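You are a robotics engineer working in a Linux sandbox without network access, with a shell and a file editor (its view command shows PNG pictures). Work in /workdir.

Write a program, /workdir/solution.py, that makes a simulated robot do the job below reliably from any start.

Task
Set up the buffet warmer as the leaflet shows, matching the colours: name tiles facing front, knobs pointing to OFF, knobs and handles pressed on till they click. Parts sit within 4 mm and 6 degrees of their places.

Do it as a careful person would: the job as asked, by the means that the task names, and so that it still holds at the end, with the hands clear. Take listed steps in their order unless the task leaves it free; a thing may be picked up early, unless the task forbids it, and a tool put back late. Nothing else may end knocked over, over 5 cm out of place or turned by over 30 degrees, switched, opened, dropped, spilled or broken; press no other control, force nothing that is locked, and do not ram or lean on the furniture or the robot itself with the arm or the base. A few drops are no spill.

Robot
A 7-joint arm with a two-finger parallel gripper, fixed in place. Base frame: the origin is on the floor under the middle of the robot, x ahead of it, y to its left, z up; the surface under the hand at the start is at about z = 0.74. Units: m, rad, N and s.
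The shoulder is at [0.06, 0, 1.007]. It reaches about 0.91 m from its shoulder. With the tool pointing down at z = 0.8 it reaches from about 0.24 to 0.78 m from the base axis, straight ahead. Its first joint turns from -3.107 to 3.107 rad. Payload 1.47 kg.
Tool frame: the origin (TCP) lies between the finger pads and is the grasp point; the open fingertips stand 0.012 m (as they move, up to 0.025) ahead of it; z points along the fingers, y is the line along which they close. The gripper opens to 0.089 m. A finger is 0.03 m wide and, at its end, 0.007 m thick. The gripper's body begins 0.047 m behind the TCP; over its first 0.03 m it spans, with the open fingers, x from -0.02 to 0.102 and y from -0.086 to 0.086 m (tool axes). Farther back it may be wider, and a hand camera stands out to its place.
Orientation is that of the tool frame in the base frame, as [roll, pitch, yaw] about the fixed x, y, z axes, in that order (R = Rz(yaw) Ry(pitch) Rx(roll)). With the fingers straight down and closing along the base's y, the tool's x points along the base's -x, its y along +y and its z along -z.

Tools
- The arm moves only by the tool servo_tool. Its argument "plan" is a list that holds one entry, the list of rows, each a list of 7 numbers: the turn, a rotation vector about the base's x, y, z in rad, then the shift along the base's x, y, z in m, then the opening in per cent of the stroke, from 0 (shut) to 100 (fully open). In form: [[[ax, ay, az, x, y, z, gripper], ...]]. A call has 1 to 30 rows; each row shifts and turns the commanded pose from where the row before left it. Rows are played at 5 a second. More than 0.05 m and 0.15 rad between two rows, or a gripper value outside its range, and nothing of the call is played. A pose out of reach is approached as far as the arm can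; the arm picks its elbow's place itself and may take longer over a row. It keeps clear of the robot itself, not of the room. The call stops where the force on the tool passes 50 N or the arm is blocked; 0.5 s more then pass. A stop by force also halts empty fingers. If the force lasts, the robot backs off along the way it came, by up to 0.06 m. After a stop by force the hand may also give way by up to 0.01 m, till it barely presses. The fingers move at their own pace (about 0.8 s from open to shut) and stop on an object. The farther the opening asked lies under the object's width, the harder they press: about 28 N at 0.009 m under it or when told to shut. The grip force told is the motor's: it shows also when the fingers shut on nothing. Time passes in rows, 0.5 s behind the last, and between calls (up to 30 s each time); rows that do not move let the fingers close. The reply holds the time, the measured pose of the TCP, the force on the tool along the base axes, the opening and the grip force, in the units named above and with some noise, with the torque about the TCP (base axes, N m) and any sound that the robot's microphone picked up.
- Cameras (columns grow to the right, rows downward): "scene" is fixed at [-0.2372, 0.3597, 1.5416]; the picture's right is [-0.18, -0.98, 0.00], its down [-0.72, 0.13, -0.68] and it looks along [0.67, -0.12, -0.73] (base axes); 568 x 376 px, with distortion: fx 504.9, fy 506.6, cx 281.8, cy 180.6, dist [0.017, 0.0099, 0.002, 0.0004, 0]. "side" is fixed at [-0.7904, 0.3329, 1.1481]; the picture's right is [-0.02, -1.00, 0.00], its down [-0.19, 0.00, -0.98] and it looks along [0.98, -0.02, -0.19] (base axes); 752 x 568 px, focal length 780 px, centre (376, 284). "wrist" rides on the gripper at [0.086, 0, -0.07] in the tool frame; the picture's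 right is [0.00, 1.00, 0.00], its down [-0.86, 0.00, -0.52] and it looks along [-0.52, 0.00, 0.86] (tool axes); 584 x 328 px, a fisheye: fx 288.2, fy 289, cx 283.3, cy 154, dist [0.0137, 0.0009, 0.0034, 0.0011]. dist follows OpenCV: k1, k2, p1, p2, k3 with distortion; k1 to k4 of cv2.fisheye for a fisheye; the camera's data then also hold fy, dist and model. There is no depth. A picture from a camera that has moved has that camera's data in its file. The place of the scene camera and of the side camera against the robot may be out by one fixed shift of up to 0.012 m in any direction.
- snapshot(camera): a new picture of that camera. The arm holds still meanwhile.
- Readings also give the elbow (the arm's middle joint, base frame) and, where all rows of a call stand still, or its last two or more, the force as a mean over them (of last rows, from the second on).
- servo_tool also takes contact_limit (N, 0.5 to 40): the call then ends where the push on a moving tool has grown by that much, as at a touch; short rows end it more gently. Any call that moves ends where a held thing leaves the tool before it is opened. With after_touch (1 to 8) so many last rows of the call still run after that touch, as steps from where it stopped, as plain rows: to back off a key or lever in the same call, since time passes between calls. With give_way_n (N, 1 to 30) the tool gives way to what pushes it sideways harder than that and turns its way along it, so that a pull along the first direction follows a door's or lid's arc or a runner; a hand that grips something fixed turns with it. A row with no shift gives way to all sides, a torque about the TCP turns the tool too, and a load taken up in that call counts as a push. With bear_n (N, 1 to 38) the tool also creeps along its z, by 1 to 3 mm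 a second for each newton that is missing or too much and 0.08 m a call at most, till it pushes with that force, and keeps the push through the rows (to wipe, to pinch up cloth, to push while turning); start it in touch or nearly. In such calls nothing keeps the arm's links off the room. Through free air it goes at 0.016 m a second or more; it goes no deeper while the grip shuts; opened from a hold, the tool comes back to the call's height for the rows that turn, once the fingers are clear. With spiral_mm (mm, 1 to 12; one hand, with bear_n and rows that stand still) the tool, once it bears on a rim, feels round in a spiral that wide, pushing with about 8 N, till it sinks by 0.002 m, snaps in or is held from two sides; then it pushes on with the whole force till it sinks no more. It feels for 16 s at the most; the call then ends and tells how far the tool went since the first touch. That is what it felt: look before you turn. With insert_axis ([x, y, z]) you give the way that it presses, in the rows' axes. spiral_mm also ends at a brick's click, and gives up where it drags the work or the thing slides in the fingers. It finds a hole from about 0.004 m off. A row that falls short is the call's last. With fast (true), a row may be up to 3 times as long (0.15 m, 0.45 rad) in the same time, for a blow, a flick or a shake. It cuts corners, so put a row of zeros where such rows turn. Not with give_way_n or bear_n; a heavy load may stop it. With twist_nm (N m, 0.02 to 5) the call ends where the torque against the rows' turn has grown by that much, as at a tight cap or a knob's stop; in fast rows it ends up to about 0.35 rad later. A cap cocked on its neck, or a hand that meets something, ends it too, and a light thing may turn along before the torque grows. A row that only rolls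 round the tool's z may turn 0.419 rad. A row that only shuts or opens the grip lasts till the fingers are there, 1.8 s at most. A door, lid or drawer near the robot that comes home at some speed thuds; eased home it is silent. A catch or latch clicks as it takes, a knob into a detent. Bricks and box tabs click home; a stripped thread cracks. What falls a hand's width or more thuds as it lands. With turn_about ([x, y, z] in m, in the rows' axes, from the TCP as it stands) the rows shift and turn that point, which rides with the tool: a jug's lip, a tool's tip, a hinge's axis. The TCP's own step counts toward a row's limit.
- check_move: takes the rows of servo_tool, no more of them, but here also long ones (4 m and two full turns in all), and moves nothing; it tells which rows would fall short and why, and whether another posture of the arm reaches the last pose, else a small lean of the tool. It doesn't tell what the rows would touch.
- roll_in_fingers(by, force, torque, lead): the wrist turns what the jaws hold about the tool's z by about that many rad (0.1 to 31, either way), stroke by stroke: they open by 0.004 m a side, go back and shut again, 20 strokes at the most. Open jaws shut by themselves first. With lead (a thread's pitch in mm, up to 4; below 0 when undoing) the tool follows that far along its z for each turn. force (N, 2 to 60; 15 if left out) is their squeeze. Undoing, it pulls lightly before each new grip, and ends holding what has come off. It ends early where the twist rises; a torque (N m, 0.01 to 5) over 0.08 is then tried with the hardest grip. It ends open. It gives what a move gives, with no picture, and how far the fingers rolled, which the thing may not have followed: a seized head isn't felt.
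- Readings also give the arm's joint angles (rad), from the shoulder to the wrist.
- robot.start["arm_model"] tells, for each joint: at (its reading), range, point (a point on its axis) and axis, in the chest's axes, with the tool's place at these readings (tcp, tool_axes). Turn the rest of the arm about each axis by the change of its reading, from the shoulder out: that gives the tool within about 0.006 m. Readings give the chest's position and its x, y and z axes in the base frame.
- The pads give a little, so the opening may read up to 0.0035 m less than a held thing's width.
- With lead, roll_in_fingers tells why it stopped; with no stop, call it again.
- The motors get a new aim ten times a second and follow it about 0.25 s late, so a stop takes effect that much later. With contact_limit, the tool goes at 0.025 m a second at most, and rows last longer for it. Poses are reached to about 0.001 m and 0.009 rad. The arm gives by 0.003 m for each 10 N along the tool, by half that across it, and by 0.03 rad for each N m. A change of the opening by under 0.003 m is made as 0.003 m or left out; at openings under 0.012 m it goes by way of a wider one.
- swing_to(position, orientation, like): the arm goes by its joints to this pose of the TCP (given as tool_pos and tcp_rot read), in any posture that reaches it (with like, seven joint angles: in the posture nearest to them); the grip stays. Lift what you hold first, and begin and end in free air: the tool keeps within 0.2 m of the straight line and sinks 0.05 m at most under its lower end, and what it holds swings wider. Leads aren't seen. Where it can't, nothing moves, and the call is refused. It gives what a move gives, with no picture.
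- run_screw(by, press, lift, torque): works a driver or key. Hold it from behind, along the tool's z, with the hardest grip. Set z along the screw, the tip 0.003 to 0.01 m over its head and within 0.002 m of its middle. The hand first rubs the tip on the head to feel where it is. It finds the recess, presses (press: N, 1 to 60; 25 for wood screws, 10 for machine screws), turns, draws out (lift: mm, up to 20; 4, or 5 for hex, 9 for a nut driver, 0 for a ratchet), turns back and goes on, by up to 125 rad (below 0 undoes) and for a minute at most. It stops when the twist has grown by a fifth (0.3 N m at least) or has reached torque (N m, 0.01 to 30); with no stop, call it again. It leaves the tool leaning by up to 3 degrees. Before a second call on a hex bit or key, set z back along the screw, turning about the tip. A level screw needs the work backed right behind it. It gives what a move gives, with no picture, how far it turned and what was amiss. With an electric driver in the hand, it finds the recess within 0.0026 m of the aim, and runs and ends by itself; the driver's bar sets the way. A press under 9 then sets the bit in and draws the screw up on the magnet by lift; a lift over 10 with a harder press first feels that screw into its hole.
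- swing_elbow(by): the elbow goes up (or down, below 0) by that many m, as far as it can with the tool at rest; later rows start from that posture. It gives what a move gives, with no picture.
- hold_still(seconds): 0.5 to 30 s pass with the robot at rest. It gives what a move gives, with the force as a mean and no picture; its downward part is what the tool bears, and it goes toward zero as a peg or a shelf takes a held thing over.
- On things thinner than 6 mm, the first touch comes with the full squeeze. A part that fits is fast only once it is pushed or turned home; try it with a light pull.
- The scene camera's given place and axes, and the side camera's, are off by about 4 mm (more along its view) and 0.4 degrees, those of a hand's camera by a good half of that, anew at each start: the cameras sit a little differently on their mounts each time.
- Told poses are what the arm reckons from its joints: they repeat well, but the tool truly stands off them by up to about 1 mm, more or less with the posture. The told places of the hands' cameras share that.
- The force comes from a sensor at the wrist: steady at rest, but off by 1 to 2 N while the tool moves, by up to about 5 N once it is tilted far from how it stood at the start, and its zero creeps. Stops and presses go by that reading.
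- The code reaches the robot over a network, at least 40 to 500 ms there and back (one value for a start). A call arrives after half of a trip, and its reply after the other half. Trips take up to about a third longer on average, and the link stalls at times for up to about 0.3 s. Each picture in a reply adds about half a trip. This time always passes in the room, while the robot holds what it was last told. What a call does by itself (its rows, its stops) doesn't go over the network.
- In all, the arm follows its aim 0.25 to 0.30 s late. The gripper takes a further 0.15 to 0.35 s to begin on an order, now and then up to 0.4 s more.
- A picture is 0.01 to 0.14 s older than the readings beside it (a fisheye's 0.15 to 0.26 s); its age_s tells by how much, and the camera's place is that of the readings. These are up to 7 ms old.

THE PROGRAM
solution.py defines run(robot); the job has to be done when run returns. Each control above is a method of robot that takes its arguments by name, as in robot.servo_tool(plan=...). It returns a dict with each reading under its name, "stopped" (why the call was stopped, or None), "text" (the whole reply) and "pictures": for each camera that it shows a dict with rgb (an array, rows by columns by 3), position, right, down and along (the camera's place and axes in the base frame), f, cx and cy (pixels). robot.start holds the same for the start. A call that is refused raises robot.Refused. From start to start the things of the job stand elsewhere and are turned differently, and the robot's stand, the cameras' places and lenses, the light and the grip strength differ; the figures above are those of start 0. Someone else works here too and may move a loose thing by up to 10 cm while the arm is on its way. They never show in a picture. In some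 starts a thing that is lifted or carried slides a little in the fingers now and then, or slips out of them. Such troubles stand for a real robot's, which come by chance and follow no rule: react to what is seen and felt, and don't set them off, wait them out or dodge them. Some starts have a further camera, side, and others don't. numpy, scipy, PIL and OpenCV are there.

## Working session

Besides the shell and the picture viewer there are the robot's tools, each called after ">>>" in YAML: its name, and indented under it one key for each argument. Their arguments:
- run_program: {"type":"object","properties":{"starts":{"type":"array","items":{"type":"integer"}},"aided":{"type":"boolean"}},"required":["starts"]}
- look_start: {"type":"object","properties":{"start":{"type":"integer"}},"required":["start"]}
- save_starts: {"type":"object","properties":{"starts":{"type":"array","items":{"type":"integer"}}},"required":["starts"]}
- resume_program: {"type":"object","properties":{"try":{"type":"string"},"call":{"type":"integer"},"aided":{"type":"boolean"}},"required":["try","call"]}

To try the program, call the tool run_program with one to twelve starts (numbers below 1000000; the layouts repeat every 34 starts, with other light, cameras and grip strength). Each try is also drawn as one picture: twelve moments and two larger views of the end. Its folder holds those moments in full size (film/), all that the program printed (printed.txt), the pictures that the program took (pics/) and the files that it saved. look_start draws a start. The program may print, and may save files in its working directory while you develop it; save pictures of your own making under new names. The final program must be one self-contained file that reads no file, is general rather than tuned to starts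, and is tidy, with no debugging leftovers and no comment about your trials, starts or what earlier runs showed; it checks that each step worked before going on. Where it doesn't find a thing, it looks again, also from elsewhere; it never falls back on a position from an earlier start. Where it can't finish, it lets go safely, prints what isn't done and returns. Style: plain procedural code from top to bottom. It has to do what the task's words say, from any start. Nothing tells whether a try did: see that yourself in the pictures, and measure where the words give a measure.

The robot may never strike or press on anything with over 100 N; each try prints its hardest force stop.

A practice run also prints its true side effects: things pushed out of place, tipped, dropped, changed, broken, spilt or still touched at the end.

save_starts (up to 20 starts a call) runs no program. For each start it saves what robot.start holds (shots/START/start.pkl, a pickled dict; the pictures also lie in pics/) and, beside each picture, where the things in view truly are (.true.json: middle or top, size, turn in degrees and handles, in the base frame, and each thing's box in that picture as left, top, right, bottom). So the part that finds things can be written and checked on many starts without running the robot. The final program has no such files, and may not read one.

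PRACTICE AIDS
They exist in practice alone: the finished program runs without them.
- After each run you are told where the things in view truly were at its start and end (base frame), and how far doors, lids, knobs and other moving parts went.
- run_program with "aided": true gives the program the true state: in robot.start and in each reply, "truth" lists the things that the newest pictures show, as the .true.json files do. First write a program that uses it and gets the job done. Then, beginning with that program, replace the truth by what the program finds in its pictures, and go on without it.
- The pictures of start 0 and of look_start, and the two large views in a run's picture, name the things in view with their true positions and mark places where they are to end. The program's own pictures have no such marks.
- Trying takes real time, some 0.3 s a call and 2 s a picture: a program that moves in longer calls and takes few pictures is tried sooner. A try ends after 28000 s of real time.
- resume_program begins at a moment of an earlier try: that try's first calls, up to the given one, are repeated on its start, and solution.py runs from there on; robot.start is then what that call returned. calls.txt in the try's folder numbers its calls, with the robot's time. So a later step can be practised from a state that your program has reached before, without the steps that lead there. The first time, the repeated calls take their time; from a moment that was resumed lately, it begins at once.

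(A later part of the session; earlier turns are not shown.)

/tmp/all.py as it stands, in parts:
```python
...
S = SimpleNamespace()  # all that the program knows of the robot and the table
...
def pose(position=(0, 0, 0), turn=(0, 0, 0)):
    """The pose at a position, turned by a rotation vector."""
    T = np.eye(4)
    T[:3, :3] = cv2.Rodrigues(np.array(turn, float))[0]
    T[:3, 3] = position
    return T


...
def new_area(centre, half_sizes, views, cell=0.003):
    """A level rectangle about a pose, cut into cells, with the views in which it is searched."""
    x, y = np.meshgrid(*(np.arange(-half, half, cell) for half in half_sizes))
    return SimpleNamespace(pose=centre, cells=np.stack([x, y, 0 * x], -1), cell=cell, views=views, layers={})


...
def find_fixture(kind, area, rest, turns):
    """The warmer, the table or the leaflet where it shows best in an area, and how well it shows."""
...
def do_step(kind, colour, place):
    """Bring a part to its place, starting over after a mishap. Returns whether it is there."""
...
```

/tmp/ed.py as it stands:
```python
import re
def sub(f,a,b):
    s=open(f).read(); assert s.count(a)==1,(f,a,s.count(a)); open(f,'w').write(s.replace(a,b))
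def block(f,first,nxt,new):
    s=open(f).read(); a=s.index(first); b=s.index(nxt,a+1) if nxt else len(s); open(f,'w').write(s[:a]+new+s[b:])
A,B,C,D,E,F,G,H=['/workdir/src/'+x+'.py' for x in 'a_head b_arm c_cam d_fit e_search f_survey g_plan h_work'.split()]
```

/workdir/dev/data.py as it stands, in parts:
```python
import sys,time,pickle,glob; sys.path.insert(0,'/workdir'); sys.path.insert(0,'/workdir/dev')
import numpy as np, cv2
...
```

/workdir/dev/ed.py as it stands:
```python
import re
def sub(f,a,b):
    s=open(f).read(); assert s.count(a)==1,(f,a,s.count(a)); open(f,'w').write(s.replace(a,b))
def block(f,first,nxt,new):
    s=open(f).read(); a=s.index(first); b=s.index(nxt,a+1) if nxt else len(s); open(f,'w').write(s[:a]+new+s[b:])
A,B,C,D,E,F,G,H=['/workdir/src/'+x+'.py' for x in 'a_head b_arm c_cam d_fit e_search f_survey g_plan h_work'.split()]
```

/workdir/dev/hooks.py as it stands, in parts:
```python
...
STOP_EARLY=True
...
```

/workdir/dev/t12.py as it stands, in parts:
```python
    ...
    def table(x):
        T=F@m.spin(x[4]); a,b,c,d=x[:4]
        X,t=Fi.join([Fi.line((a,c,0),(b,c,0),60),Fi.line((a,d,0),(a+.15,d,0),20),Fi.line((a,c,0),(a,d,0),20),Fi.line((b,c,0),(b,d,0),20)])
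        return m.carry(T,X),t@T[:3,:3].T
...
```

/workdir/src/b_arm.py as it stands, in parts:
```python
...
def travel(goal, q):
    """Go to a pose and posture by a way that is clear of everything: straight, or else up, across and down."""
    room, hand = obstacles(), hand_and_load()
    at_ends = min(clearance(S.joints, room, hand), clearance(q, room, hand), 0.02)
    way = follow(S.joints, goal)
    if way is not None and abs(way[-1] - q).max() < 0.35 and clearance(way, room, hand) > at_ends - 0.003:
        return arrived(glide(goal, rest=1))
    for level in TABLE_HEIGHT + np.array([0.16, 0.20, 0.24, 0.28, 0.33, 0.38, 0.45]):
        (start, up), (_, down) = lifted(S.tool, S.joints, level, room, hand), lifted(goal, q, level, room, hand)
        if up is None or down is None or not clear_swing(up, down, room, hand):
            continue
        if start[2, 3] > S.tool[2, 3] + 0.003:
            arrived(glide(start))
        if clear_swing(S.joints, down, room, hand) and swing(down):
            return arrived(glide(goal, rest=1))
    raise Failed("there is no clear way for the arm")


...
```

```bash
cd /workdir; cat src/f_survey.py src/g_plan.py
```

```text
# ---------------------------------------------------------------- getting to know the table

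PARTS = ([("crock", colour, 1) for colour in COLOURS] + [("lid", None, 3)]
         + [(kind, colour, 1) for kind in ("spoon", "tile") for colour in COLOURS] + [("handle", None, 2), ("knob", None, 3)])


def locate_warmer(views):
    """Find the warmer roughly, in the first pictures or else from above."""
    for attempt in range(6):
        area = pose((0.4, 0, TABLE_HEIGHT)), (0.6, 0.9)
        warmer, merit = max((find_fixture("warmer", new_area(*area, [view], 0.007), np.eye(4), (0, np.pi)) for view in views),
                            key=lambda entry: entry[1])
        if merit > 0.85:
            return warmer
        S.back = spin((0.8, 0, -0.8, 0.4, -0.4, 1.2)[attempt])[:3, 0]
        views = [look(0.4 * S.back + TABLE_HEIGHT * UP, 0.45, lean=0.3), snapshot("scene")]
    raise Failed("the warmer was not found")


def survey(shift=0.0):
    """Pictures of the whole table from above."""
    spots = [(-0.36, -0.02, 0.15), (-0.1, -0.02, 0.15), (0.2, -0.02, 0.2), (0.48, -0.05, 0.45),
             (0.42, -0.2, 0.1), (0.18, -0.22, 0.3), (0.03, -0.22, -0.25), (-0.12, -0.22, 0.3), (-0.33, -0.2, 0)]
    return [look(carry(S.frame, np.array([x + shift, y, 0])), 0.43, lean) for x, y, lean in spots]


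def learn_scene(views):
    """Find the warmer, the table and the leaflet, and calibrate the hand camera. Returns the survey's pictures."""
    unseen = new_thing("unseen", pose((0, 0, TABLE_HEIGHT + 0.1)))
    S.things = [unseen]
    S.warmer = warmer = locate_warmer(views)
    S.frame = warmer.pose @ spin(np.pi * (warmer.pose[:2, 1] @ warmer.pose[:2, 3] < 0))
    S.back = S.frame[:3, 1]
    S.table_top = new_thing("table", S.frame @ pose((0, -0.15, 0)))
    S.things += [warmer, S.table_top]
    views = survey()
    fit(warmer, views, (0.02, 0.02, 0, 0, 0, 0.1), (16, 8, 4))
    fit(warmer, views, (0.005, 0.005, 0, 0, 0, 0.02), (6, 3, 2), calibrate=True)
    table, merit = find_fixture("table", new_area(S.frame @ pose((0.2, -0.1, 0)), (0.85, 0.42), views, 0.006), np.eye(4), (-0.25, 0.25))
    S.table_top.pose = table.pose
    S.back = table.pose[:3, 1]
    S.leaflet, merit = find_fixture("leaflet", new_area(table.pose @ pose((0, -0.04, 0)), (0.65, 0.19), views, 0.006),
                                    pose(turn=(-0.52, 0, 0)), (-0.2, 0.2))
    S.things.append(S.leaflet)
    unseen.pose = pose((0, 0, TABLE_HEIGHT))
    views += [look(warmer.pose[:3, 3] + 0.076 * UP, 0.3, 0.25, roll) for roll in (1.3, -1.3)]
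    if fit(warmer, views, (0.005, 0.005, 0, 0, 0, 0.02), (4, 2, 2), calibrate=True) < 0.5:
        raise Failed("the warmer does not show clearly")
    panel = np.array([(x, y, 0.032) for x in np.linspace(-0.2, 0.2, 21) for y in (-0.11, -0.12)])
    warmer.pose = max((warmer.pose, warmer.pose @ spin(np.pi)), key=lambda T: paint_at("dark", carry(T, panel), views).mean())
    return views


def find_missing(area):
    """Search an area for all parts that are not known. Returns whether all are known now."""
    complete = True
    for kind, colour, count in PARTS:
        count -= len(parts_of(kind, colour))
        if count and len(find_parts(kind, colour, area, count)) < count:
            complete = False
    return complete


def learn_parts(views):
    """Find all loose parts; where some are missing, look again from elsewhere."""
    for shift in (0.09, -0.07, None):
        if find_missing(new_area(S.table_top.pose, (0.63, 0.25), views)) or shift is None:
            break
        views = survey(shift)
    S.things = [thing for thing in S.things if thing.kind != "unseen"]


def search_again():
    """Look for a lost part: around where it last was, then all over the table."""
    spot, S.lost_at = np.r_[S.lost_at[:2], TABLE_HEIGHT], None
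    S.things.append(new_thing("unseen", pose((0, 0, TABLE_HEIGHT))))
    views = [look(spot + aside * S.frame[:3, 0], 0.33, lean) for aside, lean in ((0, 0.1), (-0.07, 0.4), (0.07, -0.2))]
    warmer_top = S.warmer.pose @ pose((0, 0, 0.076))
    found = (find_missing(new_area(frame(spot, UP, S.table_top.pose[:3, 0]), (0.2, 0.2), views))
             or find_missing(new_area(warmer_top, (0.215, 0.062), views)))
    learn_parts(views if found else survey())


def check_warmer():
    """Measure the warmer again, in case it has been shifted; what sits on it goes with it."""
    known = S.warmer.pose
    views = [look(carry(known, np.array([x, 0, 0.076])), 0.33, 0.2) for x in (-0.1, 0.1)]
    if fit(S.warmer, views, (0.01, 0.01, 0, 0, 0, 0.04), (12, 6, 3, 2)) < 0.45:
        found, _ = find_fixture("warmer", new_area(known, (0.35, 0.22), views, 0.006), np.eye(4), (-0.5, 0.5))
        if best_fit(S.warmer, views, (known, found.pose), (0.005, 0.005, 0, 0, 0, 0.02), (6, 3, 2)) < 0.3:
            S.warmer.pose = known
    for part in S.things:
        if part.place is not None:
            part.pose = S.warmer.pose @ np.linalg.inv(known) @ part.pose


def parts_of(kind, colour):
    return [thing for thing in S.things if (thing.kind, thing.colour) == (kind, colour)]


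def begin(robot):
    S.robot, S.opening, S.white, S.mount_error = robot, 100, None, np.eye(4)
    S.things, S.held, S.lost_at, S.clicked = [], None, None, False
    note(robot.start)
    load_arm(robot.start)
    pictures = robot.start["pictures"]
    S.mount = np.linalg.inv(S.tool) @ camera_pose(pictures["wrist"])
    views = [new_view(pictures["wrist"], True), new_view(pictures["scene"], False)]
    S.white = views[0].white
    return views


# ---------------------------------------------------------------- choosing a grip

def grip(point, closing, tilts, depth, width, lean=0, cost=0, rest=STANDING, loose=0):
    """Ways to hold a part: aiming at a point of it, closing along some headings, with the hand tilted by some angles.

    The fingers' lowest corner is `depth` past the point, and the pads are `lean` off the upright. In mm and degrees.
    `loose` is how far the part may roll between the pads.
    """
    aim = pose(np.array(point) / 1000, np.radians(closing[0]) * UP) @ pose(turn=(0, np.radians(lean), 0))
    poses = [aim @ spin(np.radians(way - closing[0] - 90)) @ pose(turn=(0, np.pi + tilt, 0))
             @ pose((0, 0, (depth - 15.5 * abs(np.sin(tilt))) / np.cos(tilt) / 1000 - fingertip(width / 1000)))
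             for way in closing for tilt in np.radians(tilts)]
    return [SimpleNamespace(tool=np.linalg.inv(rest) @ tool, width=width / 1000, cost=cost + 2 * (1 + tool[2, 2]),
                            loose=np.radians(loose)) for tool in poses]


AROUND = range(0, 360, 15)
GRIPS = {
    "handle": [hold for x in (0, -15, 15) for hold in grip((x, 0, 40), (90, 270), range(-50, 51, 10), 19.5, 17.5, cost=abs(x) / 10)]
              + grip((0, 0, 40), (90, 270), range(-30, 31, 15), 19.5, 23.3, lean=30, cost=2, loose=3)
              + grip((0, 0, 40), (90, 270), range(-30, 31, 10), 13, 24, lean=50, cost=2, loose=3),
    "knob": grip((0, 0, 23), AROUND, range(-30, 31, 10), 19, 30) + grip((0, 0, 23), AROUND, (-15, 0, 15), 16, 30, cost=1),
    "crock": grip((43.6, 0, 70), (0, 180), range(-45, 46, 15), 15, 7, lean=4),
    "lid": grip((0, 0, 45), (0,), range(-50, 51, 10), 23, 29),
    "tile": [hold for x in (0, -10, 10) for depth in (15, 8)
             for hold in grip((x, 0, 37), (90, 270), range(-40, 41, 10), depth, 6, cost=abs(x) / 25 + (15 - depth) / 8)]
            + grip((0, 0, 42), (0, 180), range(-50, 51, 10), 21, 44, cost=2),
    "spoon": grip((0, 0, 104), (0, 180), range(-60, 61, 10), 22, 34),
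}
BAR_GRIPS = grip((0, -17, 9.5), (90, 270), range(-30, 31, 10), 6.5, 16, rest=ON_SIDE)  # for a handle on its side
# The turns that leave a part the same, and how far it is lifted to come free of its seat.
SAME = {"handle": (0, 180), "knob": (0,), "crock": AROUND, "lid": AROUND, "tile": (0,), "spoon": (0,)}
LIFTS = {"handle": 0.022, "knob": 0.024, "crock": 0.062, "lid": 0.026, "tile": 0.026, "spoon": 0.05}
BACK_OFF = pose((0, 0, -0.07))
PLAY_TO_TAKE, PLAY_TO_LET_GO, HOVER = 0.012, 0.0055, 0.015


def same_poses(kind, where):
    return [where @ spin(turn) for turn in np.radians(SAME[kind])]


def station(goal, q, lift, room, hand):
    """A tool pose with the postures back along the fingers and above it, or None if a way to them is not clear."""
    ways = follow(q, goal @ BACK_OFF), follow(q, shifted(goal, lift * UP))
    if any(way is None or clearance(way, room, hand, trust=2.5) < 0.001 for way in ways):
        return None
    return SimpleNamespace(tool=goal, back=ways[0][-1], above=ways[1][-1])


def plan_stops(part, grips, stops):
    """The grip that serves best at all stops, and a station for each; None if there is no such grip.

    A stop is a choice of poses for the part, the play that the fingers need, and a height that must be free above.
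    The cost comes from the arm's strain and from the room around the hand.
    """
    room, weighed = obstacles(part), set()
    goals = [np.array([[T @ hold.tool for T in places] for hold in grips]) for places, _, _ in stops]
    q, costs = zip(*((q.reshape(len(grips), -1, 7), costs.reshape(len(grips), -1))
                     for q, costs in (postures(each.reshape(-1, 4, 4)) for each in goals)))
    while True:
        total = sum(each.min(1) for each in costs) + [hold.cost for hold in grips]
        best = total.argmin()
        if not np.isfinite(total[best]):
            return None
        picks = [(n, best, each[best].argmin()) for n, each in enumerate(costs)]
        hands = [hand_points(grips[best].width + play) for _, play, _ in stops]
        if not weighed.issuperset(picks):
            for n, _, k in set(picks) - weighed:
                free = clearance(q[n][best, k], room, hands[n], trust=2.5)
                costs[n][best, k] += 4 * ramp(free, 0.016, 0) ** 2 if free > 0.001 else np.inf
            weighed.update(picks)
            continue
        stations = [station(goals[n][best, k], q[n][best, k], stops[n][2], room, hands[n]) for n, _, k in picks]
        if all(stations):
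            return SimpleNamespace(part=part, grip=grips[best], stations=stations, cost=total[best])
        for n, _, k in picks:
            costs[n][best, k] += 0 if stations[n] else np.inf


def plan_move(part, grips, targets, start=None):
    """How best to take a part where it is (or at another start) and to set it down at one of the targets, or None."""
    starts, lift = same_poses(part.kind, part.pose if start is None else start), LIFTS[part.kind]
    return plan_stops(part, grips, [(starts, PLAY_TO_TAKE, lift), (targets, PLAY_TO_LET_GO, lift + HOVER)])
```

```bash
cd /workdir; cat src/h_work.py; cat dev/hooks.py; cat dev/drop.py; cat dev/run_dropdata.py
```

```text
# ---------------------------------------------------------------- taking

def middle(part):
    points = carry(part.pose, part_points(part.kind))
    return (points.min(0) + points.max(0)) / 2


def settle(goal):
    """Go to a pose close by, and take out what is left of the way after that."""
    for _ in range(2):
        step, turn = difference(S.tool, goal)
        if np.linalg.norm(step) > 0.0004 or np.linalg.norm(turn) > 0.004:
            arrived(glide(goal, pace=0.015, rest=1))


def shows(part, view):
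    """How well a picture bears out both the ends and the sides of a part. A spoon's thin ends hardly show from above."""
    along = unit(part.pose[:3, 0] * [1, 1, 0])
    ends, sides = borne_out(part, view, (along, -along, np.cross(UP, along), np.cross(along, UP))).reshape(2, 2).mean(1)
    return (ends + sides) / 2 if part.kind == "spoon" else min(ends, sides)


def measure(part, views):
    """Correct the pose of a part at rest by some pictures, the last of which must show it there."""
    shifts = (0, -0.004, 0.004, -0.01, 0.01, -0.016, 0.016) if part.kind == "handle" else (0,)
    starts = [part.pose @ pose((shift, 0, 0)) for shift in shifts]
    best_fit(part, views, starts, (0.004, 0.004, 0, 0, 0, 0.15 * (part.kind in LONG)), (12, 6, 3, 2))
    if shows(part, views[-1]) < 0.15:
        lose(part, "it is not where it was")


def examine(part):
    """Measure a part from close by. Returns the picture."""
    view = look(middle(part), 0.18, lean=0.6 * (part.kind in LONG and part.pose[2, 2] > 0.9), part=part)
    measure(part, [view])
    if part.kind == "knob" and not read_pointer(part, [view]):
        lose(part, "its pointer does not show")
    return view


def withdraw():
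    """Open the fingers a little and draw them back."""
    if S.held is not None:
        S.held.pose, S.held = S.tool @ S.in_hand, None
    set_gap(max(S.gap, S.grip.width + PLAY_TO_LET_GO))
    arrived(glide(S.tool @ BACK_OFF, pace=0.015, rest=1))


def take(plan, view):
    """Grip a part that was examined in a picture, and lift it. Returns False, with the hand open, if it is fast."""
    part, station, S.grip = plan.part, plan.stations[0], plan.grip
    hold, planned = np.linalg.inv(part.pose) @ station.tool, part.pose
    set_gap(S.grip.width + PLAY_TO_TAKE)
    travel(station.tool @ BACK_OFF, station.back)
    measure(part, [view, snapshot()])
    if np.linalg.norm(difference(planned, part.pose)[0]) > 0.005:
        raise Failed("it has moved")
    settle(part.pose @ hold @ pose((0, 0, -0.045)))
    if not glide(part.pose @ hold, contact_limit=6)["stopped"]:
        settle(part.pose @ hold)
        set_gap(0)
    if S.opening > 0 or abs(S.gap - S.grip.width) > 0.004:
        withdraw()
        lose(part, "the fingers did not get hold of it")
    S.held, S.taken_from, S.gripped_gap = part, part.pose, S.gap
    S.in_hand = S.as_gripped = np.linalg.inv(S.grip.tool)
    if part.racked and not any(np.allclose(rack.pose, part.pose, atol=0.02) for rack in parts_of(part.kind + " rack", None)):
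        S.things.append(new_thing(part.kind + " rack", part.pose))
    S.from_rack, part.racked = part.racked, False
    top = shifted(S.tool, LIFTS[part.kind] * UP)
    stopped = any(glide(goal, pace, contact_limit=9)["stopped"] for goal, pace in ((shifted(S.tool, 0.005 * UP), 0.001), (top, 0.005)))
    check_grip()
    if stopped:
        withdraw()
        part.racked = S.from_rack
    return not stopped


# ---------------------------------------------------------------- setting down

# For each part: how far under the rim of its seat it sits, its play there, and the turn that its lead-in allows.
FITS = {"handle": (0.0105, 0.0015, 0.02), "knob": (0.0113, 0.0013, 0), "crock": (0.051, 0.003, 0),
        "lid": (0.0055, 0.0025, 0), "tile": (0.0113, 0.002, 0.05), "spoon": (0.035, 0.002, 0.13)}
GIVE = 0.00015  # how far the arm gives sideways for each newton
# Where to feel for a seat, in steps of the play: at its middle, on its rim, then all around.
TAPS = [(0, 0), (0, 2.6)] + [(radius * np.cos(angle), radius * np.sin(angle)) for radius, count in ((1, 6), (1.9, 12), (2.8, 16))
                             for angle in np.arange(count) * 2 * np.pi / count]
NUDGES = [(0, 0, 0), (0, 0, 1), (0, 0, -1), (0.5, 0, 0), (-0.5, 0, 0), (0, 0.5, 0), (0, -0.5, 0)]


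def measure_in_hand(view):
    """Find out how the held part lies between the fingers now: it may have slid down, or turned."""
    part, slides, supports = S.held, np.arange(-0.002, 0.028, 0.001), []
    ahead = 0.75 if part.kind == "tile" else 0.5  # the fingers' edges pass for the back edge of a tile
    for slide in slides:
        part.pose = shifted(S.tool @ S.as_gripped, -slide * UP)
        support = borne_out(part, view, (S.tool[:3, 2], -S.tool[:3, 2])) @ (ahead, 1 - ahead)
        supports.append(support - 2 * abs(slide) - 0.05 * (abs(slide) > 0.0015))
    part.pose = shifted(S.tool @ S.as_gripped, -max(slides[np.argmax(supports)], 0) * UP)
    along = np.cross(S.tool[:3, 1], UP)
    pads = frame(carry(S.tool, np.array([0, 0, fingertip(S.gap) - 0.01])), np.cross(along, S.tool[:3, 1]), along)
    fit(part, [view], (0.001, 0, 0.001, S.grip.loose, 0.02, 0), (4, 3, 2), pads)
    S.in_hand = np.linalg.inv(S.tool) @ part.pose


def carry_over(targets):
    """Carry the held part to above one of some poses and measure it there. Returns that pose and the picture."""
    lift = LIFTS[S.held.kind] + HOVER
    hold = SimpleNamespace(tool=np.linalg.inv(S.as_gripped), width=S.grip.width, cost=0)
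    plan = plan_stops(S.held, [hold], [(targets, PLAY_TO_LET_GO, lift)])
    if plan is None:
        raise Failed("the hand has no room at its place")
    travel(shifted(plan.stations[0].tool, lift * UP), plan.stations[0].above)
    view = snapshot()
    measure_in_hand(view)
    return plan.stations[0].tool @ S.as_gripped, view


def touch_down(tool):
    """Bring the tool over a pose and lower it gently till the held part rests on something."""
    settle(shifted(tool, (S.tool[2, 3] - tool[2, 3]) * UP))
    height = np.inf
    while S.tool[2, 3] < height - 0.0007:
        height = S.tool[2, 3]
        glide(shifted(S.tool, (tool[2, 3] - 0.03 - height) * UP), pace=0.001, contact_limit=2.5)
    check_grip()


def tries_at(goal):
    """The tool poses that bring the held part to a pose. Narrowed jaws tell of a twist, but not which way it goes."""
    twist = np.arccos(min(S.gap / S.gripped_gap, 1)) * (S.held.kind == "spoon")
    return [goal @ spin(turn) @ np.linalg.inv(S.in_hand) for turn in ((twist, -twist, 0) if twist > 0.14 else (0,))]


def lower_into(seat):
    """Lower the held part into a seat, feeling around for it where it lands on the rim, and finely in its lead-in.

    A part that has slid in the fingers touches early. So it counts as in only when it is well under the least
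    height that the rim can have, or under a height at which it has touched before.
    """
    depth, play, turn = FITS[S.held.kind]
    level, across = (seat @ np.linalg.inv(S.as_gripped))[2, 3], frame((0, 0, 0), UP, np.cross(S.tool[:3, 1], UP))
    room, hand = obstacles(), hand_points(S.grip.width)
    taps, pending, touches, rim, deepest = list(TAPS), [], [], depth, np.inf
    while len(touches) < 60 and (pending or taps):
        pending = pending or tries_at(shifted(seat, carry(across, play * np.array([*taps.pop(0), 0]))))
        tool = pending.pop(0)
        way = follow(S.joints, shifted(tool, depth * UP))
        if touches and (way is None or clearance(way[-1], room, hand) < 0.001):
            continue
        touch_down(tool)
        height = S.tool[2, 3] - level
        if height < rim - depth / 2:
            return
        rim = max(rim, height)
        touches.append((height, S.tool @ S.in_hand))
        lowest, spot = min(touches, key=lambda touch: touch[0])
        if lowest < min(rim - 0.001, deepest - 0.0005):
            deepest, spot[2, 3] = lowest, seat[2, 3]
            pending = [spot @ pose((play * x, play * y, 0), turn * twist * UP) @ np.linalg.inv(S.in_hand)
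                       for x, y, twist in NUDGES if turn or not twist]
        clear = rim if len(touches) > 1 else max(rim, min(height, 0.026) + depth)
        arrived(glide(shifted(S.tool, (clear + 0.004 - height) * UP), rest=1))
    raise Failed("it does not go into its seat")


def press(forces):
    """Press down ever harder till there is a click or the fingers slide, easing off the sideways push that comes with it."""
    start, zero, ease = S.tool[2, 3], S.force, np.zeros(6)
    for force in forces:
        play([ease / 2] * 2 + [np.zeros(6)] * 4, bear_n=force, insert_axis=[0, 0, -1])
        if S.clicked or S.tool[2, 3] < start - 0.005:
            break
        ease[3:5] = GIVE * (S.force - zero)[:2]
    if force > 5:
        play([np.zeros(6)] * 4, bear_n=2, insert_axis=[0, 0, -1])


def press_on_top(part):
    """Press a part home with the shut fingers."""
    set_gap(0)
    start, top = S.tool, part.pose[:3, 3] + 2 * (middle(part) - part.pose[:3, 3])
    edge = carry(S.tool, np.r_[np.clip(-10 * S.tool[2, :2], -1, 1) * (0.015, 0.007), fingertip(0)])
    settle(shifted(start, top - edge + 0.02 * UP))
    glide(shifted(start, top - edge - 0.005 * UP), pace=0.002, contact_limit=3)
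    press((10, 16, 22, 28, 36))
    arrived(glide(shifted(S.tool, 0.02 * UP)))
    arrived(glide(start, rest=1))


def as_seen(seat, view):
    """Where a seat on the warmer is by a picture from close by, as far as that picture can be trusted."""
    known = S.warmer.pose
    support = fit(S.warmer, [view], (0.0015, 0.0015, 0.0005, 0, 0, 0.003), (6, 3, 2))
    seen = between(known, S.warmer.pose, ramp(support, 0.5, 0.75))
    S.warmer.pose = between(known, seen, 0.3)
    return seen @ np.linalg.inv(known) @ seat


def sits(part, seat, views):
    """Measure a part that was set into a seat. Returns whether it sits there, straight and all the way down."""
    part.pose = seat
    wanted = middle(part)
    starts = [seat @ pose(turn=(lean, 0, 0)) for lean in ((0, -0.1, 0.1, -0.22, 0.22) if part.kind in ("tile", "spoon") else (0,))]
    support = best_fit(part, views, starts, (0.002, 0.002, 0.002, 0.04, 0.04, 0.06 * (part.kind in LONG)), (8, 4, 2), seat)
    return (support > 0.12 and np.linalg.norm(middle(part) - wanted) < 0.0038
            and np.linalg.norm(difference(seat, part.pose)[1]) < np.radians(5))


def turn_to_off(knob, seat):
    """Read the pointer of the knob that was just let go of, and turn the knob on its shaft till it points to OFF."""
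    view = snapshot()
    for _ in range(4):
        knob.pose = seat
        fit(knob, [view], (0.002, 0.002, 0, 0, 0, 0), (6, 3, 2))
        wanted = knob.pose
        if not read_pointer(knob, [view]):
            view = look(middle(knob), 0.18, part=knob)
            continue
        if np.linalg.norm(difference(wanted, knob.pose)[1]) < np.radians(2.5):
            return
        plan = plan_stops(knob, GRIPS["knob"], [([knob.pose], PLAY_TO_LET_GO, 0), ([wanted], PLAY_TO_LET_GO, 0)])
        if plan is None:
            break
        S.grip = plan.grip
        travel(plan.stations[0].tool @ BACK_OFF, plan.stations[0].back)
        if not glide(plan.stations[0].tool, contact_limit=6)["stopped"]:
            set_gap(0)
            turn = difference(knob.pose, wanted)[1]
            count = int(np.linalg.norm(turn) / 0.02) + 1
            play([np.r_[turn / count, 0, 0, 0]] * count + [np.zeros(6)] * 2, turn_about=(middle(knob) - S.tool[:3, 3]).tolist())
        withdraw()
        view = snapshot()
    raise Failed("it does not point to OFF")


def put(place):
    """Set the held part into its place on the warmer and check that it sits there."""
    part = S.held
    seat = as_seen(*carry_over(same_poses(part.kind, S.warmer.pose @ place)))
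    S.clicked = False
    lower_into(seat)
    press((8, 13, 17, 21, 25) if part.kind in CLICKING else (5,))
    withdraw()
    part.pose = seat
    if part.kind in CLICKING and not S.clicked:
        press_on_top(part)
        if not S.clicked:
            raise Failed("it does not click")
    if part.kind not in CLICKING and not sits(part, seat, [snapshot()]):
        raise Failed("it does not sit right")


def set_down(spots):
    """Set the held part down on a level surface, in one of some poses."""
    spot, _ = carry_over(spots)
    touch_down(spot @ np.linalg.inv(S.in_hand))
    part = S.held
    withdraw()
    part.pose = spot


def put_back():
    """Put the held part back where it was taken."""
    part, spots = S.held, same_poses(S.held.kind, S.taken_from)
    if not S.from_rack:
        return set_down(spots)
    lower_into(carry_over(spots)[0])
    withdraw()
    part.racked = True


def lay_over_well(handle, targets):
    """Move a handle that lies on its side onto the warmer, with its bar over a well. Returns whether that could be done.

    There a finger gets under the bar, for a slanting grip in which the handle can be turned upright.
    """
    spots = [S.warmer.pose @ pose((x, 0, 0.076), np.radians(turn) * UP) @ pose((0, 0.055, 0)) @ ON_SIDE
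             for x, turn in ((0, 270), (-0.125, 270), (0, 90), (0.125, 90))]
    onward = [(plan.cost, spot) for spot in spots for plan in [plan_move(handle, GRIPS["handle"], targets, spot)] if plan]
    view = examine(handle)
    for _, spot in sorted(onward, key=lambda entry: entry[0]):
        plan = plan_move(handle, BAR_GRIPS, [spot])
        if plan and take(plan, view):
            set_down([spot])
            return True
    return False


# ---------------------------------------------------------------- the job

SEATS = {"knob": (30, -95, 32), "crock": (0, 0, 25), "lid": (0, 0, 95.5), "tile": (-27, -95, 32), "spoon": (0, 74, 40)}


def steps(order):
    """The kind, colour and place (in the warmer's frame) of each part, in the leaflet's order."""
    jobs = [("handle", None, pose((x, 0, 0.076), (0, 0, np.pi / 2))) for x in (-0.2, 0.2)]
    for kind, seat in SEATS.items():
        jobs += [(kind, colour if kind in ("crock", "tile", "spoon") else None, pose(np.add(seat, (x, 0, 0)) / 1000))
                 for x, colour in zip(WELLS, order)]
    return jobs


def fetch(kind, colour, place):
    """Pick up a part for a place, and return it. One that proves to be clicked on there already stays where it is.

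    A part that is at that place comes first, then one that lies on its side, then the one that is easiest to bring.
    """
    targets = same_poses(kind, S.warmer.pose @ place)
    loose = [part for part in parts_of(kind, colour) if part.place is None]
    if not loose:
        raise Failed("it was not found")
    chosen = there = [part for part in loose if np.linalg.norm(part.pose[:3, 3] - targets[0][:3, 3]) < 0.02]
    for part in loose:
        if not chosen and part.pose[2, 2] < 0.5 and (plan_move(part, GRIPS[kind], targets) or lay_over_well(part, targets)):
            chosen = [part]
    if not chosen and len(loose) > 1:
        plans = [plan for plan in (plan_move(part, GRIPS[kind], targets) for part in loose) if plan]
        chosen = [plan.part for plan in sorted(plans, key=lambda plan: plan.cost)]
    part = (chosen or loose)[0]
    view = examine(part)
    plan = plan_move(part, GRIPS[kind], targets)
    if plan is None:
        raise Failed("no grip reaches both it and its place")
    if not take(plan, view) and not (there and kind in CLICKING):
        raise Failed("it does not come free")
    return part


def put_down_here():
    glide(shifted(S.tool, (TABLE_HEIGHT - S.tool[2, 3]) * UP), pace=0.005, contact_limit=4)
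    withdraw()


def let_go():
    """Put down what the hand holds: back where it was taken or, failing that, on whatever is under it."""
    for put_down in (put_back, put_down_here):
        try:
            if S.held is not None:
                put_down()
        except (Failed, S.robot.Refused) as why:
            print(f"putting down: {why}")


def do_step(kind, colour, place):
    """Bring a part to its place, starting over after a mishap. Returns whether it is there."""
    carried = 0
    for _ in range(5):
        try:
            if carried:
                check_warmer()
            if S.held is not None and carried > 1:
                S.grip.cost += 1
                put_back()
            if S.lost_at is not None:
                search_again()
            part, carried = (S.held, carried + 1) if S.held else (fetch(kind, colour, place), 1)
            if S.held is not None:
                put(place)
            if kind == "knob":
                turn_to_off(part, S.warmer.pose @ place)
            part.place = place
            return True
        except Failed as why:
            print(f"{colour or 'a'} {kind}: {why}")
    let_go()
    return False


def filled(place):
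    return any(part.place is place for part in S.things)


def inspect():
    """Look over the lids, tiles and spoons on the warmer; those that do not sit right count as loose again."""
    views = [look(carry(S.warmer.pose, np.array([x, y, 0.08])), 0.27, lean)
             for x, y, lean in ((-0.12, -0.04, 0.5), (0.12, -0.04, 0.5), (0.1, 0.02, 0), (-0.1, 0.02, 0))]
    for part in S.things:
        if part.place is not None and part.kind in ("lid", "tile", "spoon") and not sits(part, S.warmer.pose @ part.place, views):
            print(f"{part.colour or 'a'} {part.kind}: it no longer sits right")
            part.place = None


def run(robot):
    jobs, views = steps(COLOURS), begin(robot)
    home = S.tool, S.joints
    try:
        learn_parts(learn_scene(views))
        jobs[:2] = sorted(jobs[:2], key=lambda job: np.linalg.norm((S.warmer.pose @ job[2])[:2, 3]))  # the nearer end first
        for _ in range(3):
            for number, (kind, colour, place) in enumerate(jobs):
                if not filled(place) and (kind != "lid" or filled(jobs[number - len(WELLS)][2])):
                    if not do_step(kind, colour, place) and STOP_EARLY:
                        return
            inspect()
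            if all(filled(place) for _, _, place in jobs):
                break
        travel(*home)
    except (Failed, robot.Refused) as why:
        print(f"stopped: {why}")
        let_go()
    missing = [f"{colour or 'a'} {kind}" for kind, colour, place in jobs if not filled(place)]
    print("not done: " + ", ".join(missing) if missing else "the warmer is set up")


import pickle,re,os
np.set_printoptions(precision=1,suppress=True,linewidth=190)
_LOG=open('log.txt','w',buffering=1); _N=[0]; _V=[]
def log(*a): print(*a,file=_LOG)
_print=print
def print(*a,**k):
    if 'file' not in k: _print(*a,file=_LOG)
    _print(*a,**k)
def rel(T,F=None):
    X=np.linalg.inv(S.warmer.pose if F is None else F)@T
    return '%s r%s'%(X[:3,3]*1e3,np.degrees(Rotation.from_matrix(X[:3,:3]).as_rotvec()))
_play=play
def play(rows,**o):
    a=S.tool; r=_play(rows,**o); _N[0]+=1
    if o and o.get('contact_limit') not in (2.5,3,6,9) and o.get('bear_n') not in(2,) or r['stopped'] and o.get('contact_limit') not in(2.5,3) or 'heard' in r['text'] or len(rows)==2 and S.opening==0 and not np.any(rows):
        extra=[l for l in r['text'].split('\n') if not re.match(r'(time_s|tool_pos|tcp_rot|force:|moment|finger_gap|grip_force|joint angles|elbow|chest|joints allow|mean force|stopped in|truth)',l)]
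        log('    t%.0f play'%r['time_s'],o,'asked',np.sum(rows,0)[3:]*1e3,'went',(S.tool[:3,3]-a[:3,3])*1e3,'F',S.force,'gap %.1f'%(S.gap*1e3),'|',(r['stopped'] or '')[:60],' '.join(extra)[:260])
    return r
_fit=fit; _QUIET=False; _LAST=[]
def fit(thing,views,*a,**k):
    P=thing.pose; s=_fit(thing,views,*a,**k)
    if _QUIET: _LAST.append(s); return s
    if len(views)<3 and getattr(S,'leaflet',None) is not None:
        F=S.tool if thing is S.held else S.warmer.pose; d,t=difference(P,thing.pose)
        log('    v%d fit %s %.2f'%(len(_V)-1,thing.kind,s),'d',d@F[:3,:3]*1e3,'t',np.degrees(t@F[:3,:3]),'in hand' if thing is S.held else rel(thing.pose))
        if _V: _V[-1].fits.append((thing.kind,thing.colour,P,thing.pose))
    return s
_snapshot=snapshot
def snapshot(camera='wrist'):
    v=_snapshot(camera)
    c=SimpleNamespace(**{k:x for k,x in vars(v).items() if k not in('smooth','paint','lit','open','fingers')})
    c.things=[SimpleNamespace(**vars(t),is_held=t is S.held) for t in S.things]; c.mount_error=S.mount_error; c.fits=[]; c.held=None if S.held is None else (S.held.kind,S.in_hand); _V.append(c)
    return v
def save_views(): pickle.dump((_V,S.mount),open('views.pkl','wb'))
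STOP_EARLY=True
class _Robot:
    def __init__(s,r): s.r=r
    def __getattr__(s,k): return getattr(s.r,k)
    def swing_to(s,**k):
        a=S.joints; q=np.array(k['like'])
        try: r=s.r.swing_to(**k)
        except s.r.Refused as e: log('    swing refused',a,q,np.array(k['position'])*1e3,str(e)[:200]); raise
        if abs(np.array(r['joint angles'])-q).max()>.3: log('    swing ended in',np.array(r['joint angles']),'wanted',q)
        return r
_note=note; _TRUE={}
def note(r):
    S.reply=r; _note(r)
    for t in r.get('truth') or []:
        L=_TRUE.setdefault(t['name'],[]); c=np.array(t['centre'])
        if np.linalg.norm(c-S.tool[:3,3])<.11 and S.gap<.05 and S.opening==0: continue
        if not any(np.linalg.norm(c-x)<.004 for x in L):
            if r['time_s']>70 or L and not any(k in t['name'] for k in('knob','lid')): log('    t%.0f NEWPOS'%r['time_s'],t['name'],c*1e3,'tilt',t['tilt'],'yaw',t['yaw'],'tool',S.tool[:3,3]*1e3,'was',[x*1e3 for x in L[-3:] if np.linalg.norm(c-x)<.15])
            L.append(c)
    return r
def true_of(part,r=None):
    T=(r or S.reply).get('truth') or []
    T=[t for t in T if part.kind==t['name'].split()[-1] and (part.colour is None or part.colour in t['name'])]
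    if not T: return None
    mid=carry(part.pose,np.array([0,-.0225*(part.kind=='warmer'),dict(knob=10,crock=38,lid=23.5,tile=22,spoon=64,warmer=43)[part.kind]/1e3]))
    t=min(T,key=lambda t:np.linalg.norm(t['centre']-mid))
    return t,np.array(t['centre'])-mid,(t['yaw']-np.degrees(heading(part.pose[:,0]))+180)%360-180
def versus(part,tag,F):
    x=true_of(part)
    if x: log('      TRUE %s-est'%tag,x[1]@F[:3,:3]*1e3,'yaw %.1f tilt'%x[2],x[0]['tilt'])
_mih=measure_in_hand
def measure_in_hand(view):
    r=_mih(view); log('      slid',(S.in_hand[:3,3]-S.as_gripped[:3,3])*1e3); play([np.zeros(6)]) if 'truth' in S.reply else 0; versus(S.held,'in hand',S.tool); return r
_take=take
def take(plan,view):
    p=plan.part; log('t%.0f TAKE'%S.reply['time_s'],p.kind,p.colour,'cost %.1f'%plan.cost,'w%.0f'%(plan.grip.width*1e3),'grip z',plan.grip.tool[:3,2],'x',plan.grip.tool[:3,0],'at',rel(p.pose),plan.stations[0].back); return _take(plan,view)
_put=put
def put(place):
    p=S.held
    try: _put(place)
    finally:
        if S.held is None and 'truth' in S.reply:
            play([np.zeros(6)]); X=p.pose; p.pose=S.warmer.pose@place; versus(p,'placed',S.warmer.pose); p.pose=X
_td=touch_down
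def touch_down(goal):
    _td(goal); W=S.warmer.pose[:3,:3]; X=np.linalg.inv(S.warmer.pose)@S.tool@S.in_hand
    log('      above %.1f'%((S.tool[2,3]-goal[2,3])*1e3),'at',X[:2,3]*1e3,'%.1f'%np.degrees(heading(X[:,0])),'F',S.force@W,'off',(difference(goal,S.tool)[0]@W)[:2]*1e3,'gap %.1f'%(S.gap*1e3))
_lp=learn_parts
def learn_parts(views):
    _lp(views); log('t%.0f known'%S.reply['time_s'],' '.join('%s:%.2f'%(t.kind,getattr(t,'merit',0)) for t in S.things),'mount',rel(S.mount_error,np.eye(4)))
_bf=best_fit
def best_fit(thing,views,starts,*o):
    global _QUIET
    if _QUIET or len(starts)==1: return _bf(thing,views,starts,*o)
    _QUIET=True; s=_bf(thing,views,starts,*o); _QUIET=False; d,t=difference(starts[0],thing.pose); F=S.warmer.pose
    log('    v%d fit %s %.2f'%(len(_V)-1,thing.kind,s),'d',d@F[:3,:3]*1e3,'t',np.degrees(t@F[:3,:3]),rel(thing.pose),np.array(_LAST)*100); _LAST.clear()
    _V[-1].fits.append((thing.kind,thing.colour,starts[0],thing.pose)); return s
_shows=shows
def shows(part,view):
    r=_shows(part,view); log('      shows %.2f'%r); return r
_sits=sits
def sits(part,seat,views):
    global _QUIET
    _QUIET=True; r=_sits(part,seat,views); _QUIET=False; X=part.pose; s=max(_LAST); _LAST.clear(); _V[-1].fits.append((part.kind,part.colour,seat,X))
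    m=middle(part); part.pose=seat; w=middle(part); part.pose=X
    log('    v%d SITS'%(len(_V)-1),part.kind,part.colour,r,'%.2f'%s,(m-w)@S.warmer.pose[:3,:3]*1e3,np.degrees(difference(seat,X)[1])@S.warmer.pose[:3,:3])
    return r
_rp=read_pointer
def read_pointer(k,views):
    P=k.pose; r=_rp(k,views)
    if k.pose[2,3]>.76: log('      pointer',r,'%.1f'%np.degrees(difference(P,k.pose)[1][2]))
    return r
_insp=inspect
def inspect():
    _insp(); V=[prepared(SimpleNamespace(**vars(v))) for v in _V[-4:]]
    for t in S.things:
        if t.place is not None and t.kind=='handle': sits(t,S.warmer.pose@t.place,V)
_run=run
def run(robot):
    try: _run(_Robot(robot))
    finally: save_views()
def restore(robot,run,k):
    """state of the program at view k of a run"""
    V,mount=pickle.load(open('/workdir/runs/%s/views.pkl'%run,'rb')); v=V[k]
    st=pickle.load(open('/workdir/shots/%d/start.pkl'%(int(run.split('start')[1])%34),'rb'))
    S.robot=_Robot(robot); S.clicked=False; S.held=None; S.lost_at=None; load_arm(robot.start if 'arm_model' in robot.start else st)
    S.mount,S.mount_error,S.white,S.things=mount,v.mount_error,v.white,v.things
    S.opening=0 if v.held else 100*min(v.gap/STROKE,1)
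    for t in S.things:
        if t.kind=='warmer': S.warmer=t
        if t.kind=='table': S.table_top=t; S.back=t.pose[:3,1]
        if t.kind=='leaflet': S.leaflet=t
        if t.is_held: S.held=t
        del t.is_held
    S.frame=S.warmer.pose@spin(np.pi*(S.warmer.pose[:2,1]@S.warmer.pose[:2,3]<0))
    if v.held:
        S.in_hand=S.as_gripped=v.held[1]; S.grip=SimpleNamespace(tool=np.linalg.inv(S.in_hand),width=v.gap,cost=0,loose=0); S.gripped_gap=v.gap; S.taken_from=None; S.from_rack=False
    r=_note(S.robot.servo_tool(plan=[[[0.]*6+[S.opening]]])); S.reply=r
    return v

# dev: let go of the held part after a given length of way
_DROP=SimpleNamespace(left=None,rng=None,want=lambda part:None)
_take2=take
def take(plan,view):
    _DROP.left=None; _DROP.next=_DROP.want(plan.part); return _take2(plan,view)
def _let():
    _DROP.left=None; p=S.held; log('    DROP',p.kind,p.colour,'at',rel(S.tool@S.in_hand))
    S.opening=100*min((S.grip.width+.007)/STROKE,1)
def _shut():
    _play2([np.zeros(6)]*4); S.opening=0; return dict(_play2([np.zeros(6)]*6),stopped='the held thing left the tool')
_play2=play
def play(rows,**o):
    if S.held is not None and getattr(_DROP,'next',None) is not None: _DROP.left,_DROP.next=_DROP.next,None
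    if S.held is None or _DROP.left is None: return _play2(rows,**o)
    d=np.cumsum(np.linalg.norm(np.array(rows)[:,3:],axis=1))
    if d[-1]<_DROP.left: _DROP.left-=d[-1]; return _play2(rows,**o)
    k=int(np.argmax(d>=_DROP.left)); op=100*min((S.grip.width+.007)/STROKE,1); k0=max(k-2,0)
    note(S.robot.servo_tool(plan=[[[float(x) for x in r]+[0. if i<k0 else op] for i,r in enumerate(rows[:k+1])]])); _let(); return _shut()
_swing2=swing
def swing(q):
    if S.held is None or _DROP.left is None: return _swing2(q)
    Q=np.linspace(S.joints,q,21); d=np.r_[0,np.cumsum(np.linalg.norm(np.diff(forward(Q)[0][:,:3,3],axis=0),axis=1))]
    if d[-1]<_DROP.left: _DROP.left-=d[-1]; return _swing2(q)
    _swing2(Q[np.argmax(d>=_DROP.left)]); _let(); arrived(_shut())
_td2=touch_down
def touch_down(tool):
    _DROP.left=None; _td2(tool)

def run(robot):
  try:
    rng=np.random.default_rng(int(abs(robot.start['truth'][0]['centre'][0])*1e3)); big=rng.random()<2*BIG
    kinds=('crock','lid') if BIG else ('handle','knob','tile','spoon')
    _DROP.want=lambda p:(rng.uniform(.02,.2) if p.kind in('knob','tile') else rng.uniform(.02,.45)) if p.kind in kinds and (p.kind!='crock' or rng.random()<.67) else None
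    jobs,views=steps(COLOURS),begin(_Robot(robot)); learn_parts(learn_scene(views)); cases=[]
    for n,(kind,colour,place) in enumerate(jobs):
        if BIG and kind in('knob','tile','spoon'): continue
        if not BIG and kind in('crock','lid') and n%3!=0: continue
        try:
            if S.lost_at is not None: S.lost_at=None
            part=fetch(kind,colour,place); put(place); part.place=place
        except Failed as why:
            log(kind,colour,why)
            if S.held is not None: let_go(); continue
            if S.lost_at is None: continue
            spot=np.r_[S.lost_at[:2],TABLE_HEIGHT]; S.things.append(new_thing('unseen',pose((0,0,TABLE_HEIGHT)))); a=len(_V)
            try:
                for aside,lean in ((0,.1),(-.07,.4),(.07,-.2)): look(spot+aside*S.frame[:3,0],.33,lean)
                play([np.zeros(6)]); T=[t for t in S.reply['truth'] if kind==t['name'].split()[-1] and (colour is None or colour in t['name']) and not any(x.kind==kind and np.linalg.norm(middle(x)-t['centre'])<.01 for x in S.things)]
                for t in T: log('  LANDED',t['name'],carry(np.linalg.inv(S.warmer.pose),np.array(t['centre']))*1e3,'tilt',t['tilt'],'off %.0f'%(np.linalg.norm((t['centre']-spot)[:2])*1e3),'v',a)
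                cases.append((kind,colour,a,len(_V),S.lost_at,T))
            except Failed as why: log('no look',why)
            S.things=[t for t in S.things if t.kind!='unseen']
    pickle.dump(cases,open('cases.pkl','wb'))
  finally: save_views()
```

```bash
cd /workdir; python - <<'E'
import sys; sys.path.insert(0,'/workdir/dev')
from ed import *
sub(H,"""                    if not do_step(kind, colour, place) and STOP_EARLY:
                        return
""","""                    do_step(kind, colour, place)
""")
sub(B,"np.array([0.16, 0.20,","np.array([0.12, 0.16, 0.20,")
sub(F,"    table, merit = find_fixture(","    table, _ = find_fixture(")
sub(F,"    S.leaflet, merit = find_fixture(\"leaflet\", new_area(table.pose @ pose((0, -0.04, 0)), (0.65, 0.19), views, 0.006),\n                                    pose","    S.leaflet, _ = find_fixture(\"leaflet\", new_area(table.pose @ pose((0, -0.04, 0)), (0.65, 0.19), views, 0.006),\n                                pose")
E
./mk dev/none.py; cat dev/none.py; cat dev/digest.py
```

```text
import sys,glob,re,numpy as np
for f in sorted(glob.glob('/workdir/runs/%s*/log.txt'%sys.argv[1])):
    txt=open(f).read(); out=[]
    for blk in re.split(r'\n(?=t\d+ TAKE)',txt)[1:]:
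        h=blk.split(); kind=h[2]; n=len(re.findall(r'\n +above',blk)); tags=[]
        if n>1: tags.append('taps%d'%n)
        for s in re.findall(r'slid \[(.*?)\]',blk):
            s=np.array(s.split(),float)
            if np.linalg.norm(s)>2.5: tags.append('slid%.0f'%np.linalg.norm(s))
        for e,y,t in re.findall(r'TRUE in hand-est \[(.*?)\] yaw (\S+) tilt (\d+)',blk):
            e=np.array(e.split(),float)
            if np.linalg.norm(e)>2.8 or int(t)>2 or kind in('tile','spoon','knob') and abs(float(y))>3: tags.append('hand%s y%s t%s'%(e,y,t))
        for e,y,t in re.findall(r'TRUE placed-est \[(.*?)\] yaw (\S+) tilt (\d+)',blk):
            e=np.array(e.split(),float)
            if np.linalg.norm(e)>2.8 or int(t)>1 or kind in('tile','spoon','knob') and abs(float(y))>2.5: tags.append('placed%s y%s t%s'%(e,y,t))
        for s in re.findall(r'shows (\S+)',blk):
            if float(s)<.28: tags.append('shows'+s)
        for k,ok,s in re.findall(r'SITS (\w+) \w+ (\w+) (\S+)',blk):
            if ok!='True' or float(s)<.25: tags.append('sits-%s %s %s'%(k,ok,s))
        if "'bear_n': 10" in blk: tags.append('top')
        if 'refused' in blk: tags.append('refused')
        if 'swing ended' in blk: tags.append('swingend')
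        if len(re.findall('pointer',blk))>1: tags.append('pointer'+','.join(re.findall(r'pointer \w+ (\S+)',blk)))
        tags+=re.findall(r'\n(\w+ \w+: [^\n]*)',blk)
        if tags: out.append('%s %s: %s'%(h[0],kind,' '.join(tags)))
    print(f.split('/')[-2],' | '.join(out))
```

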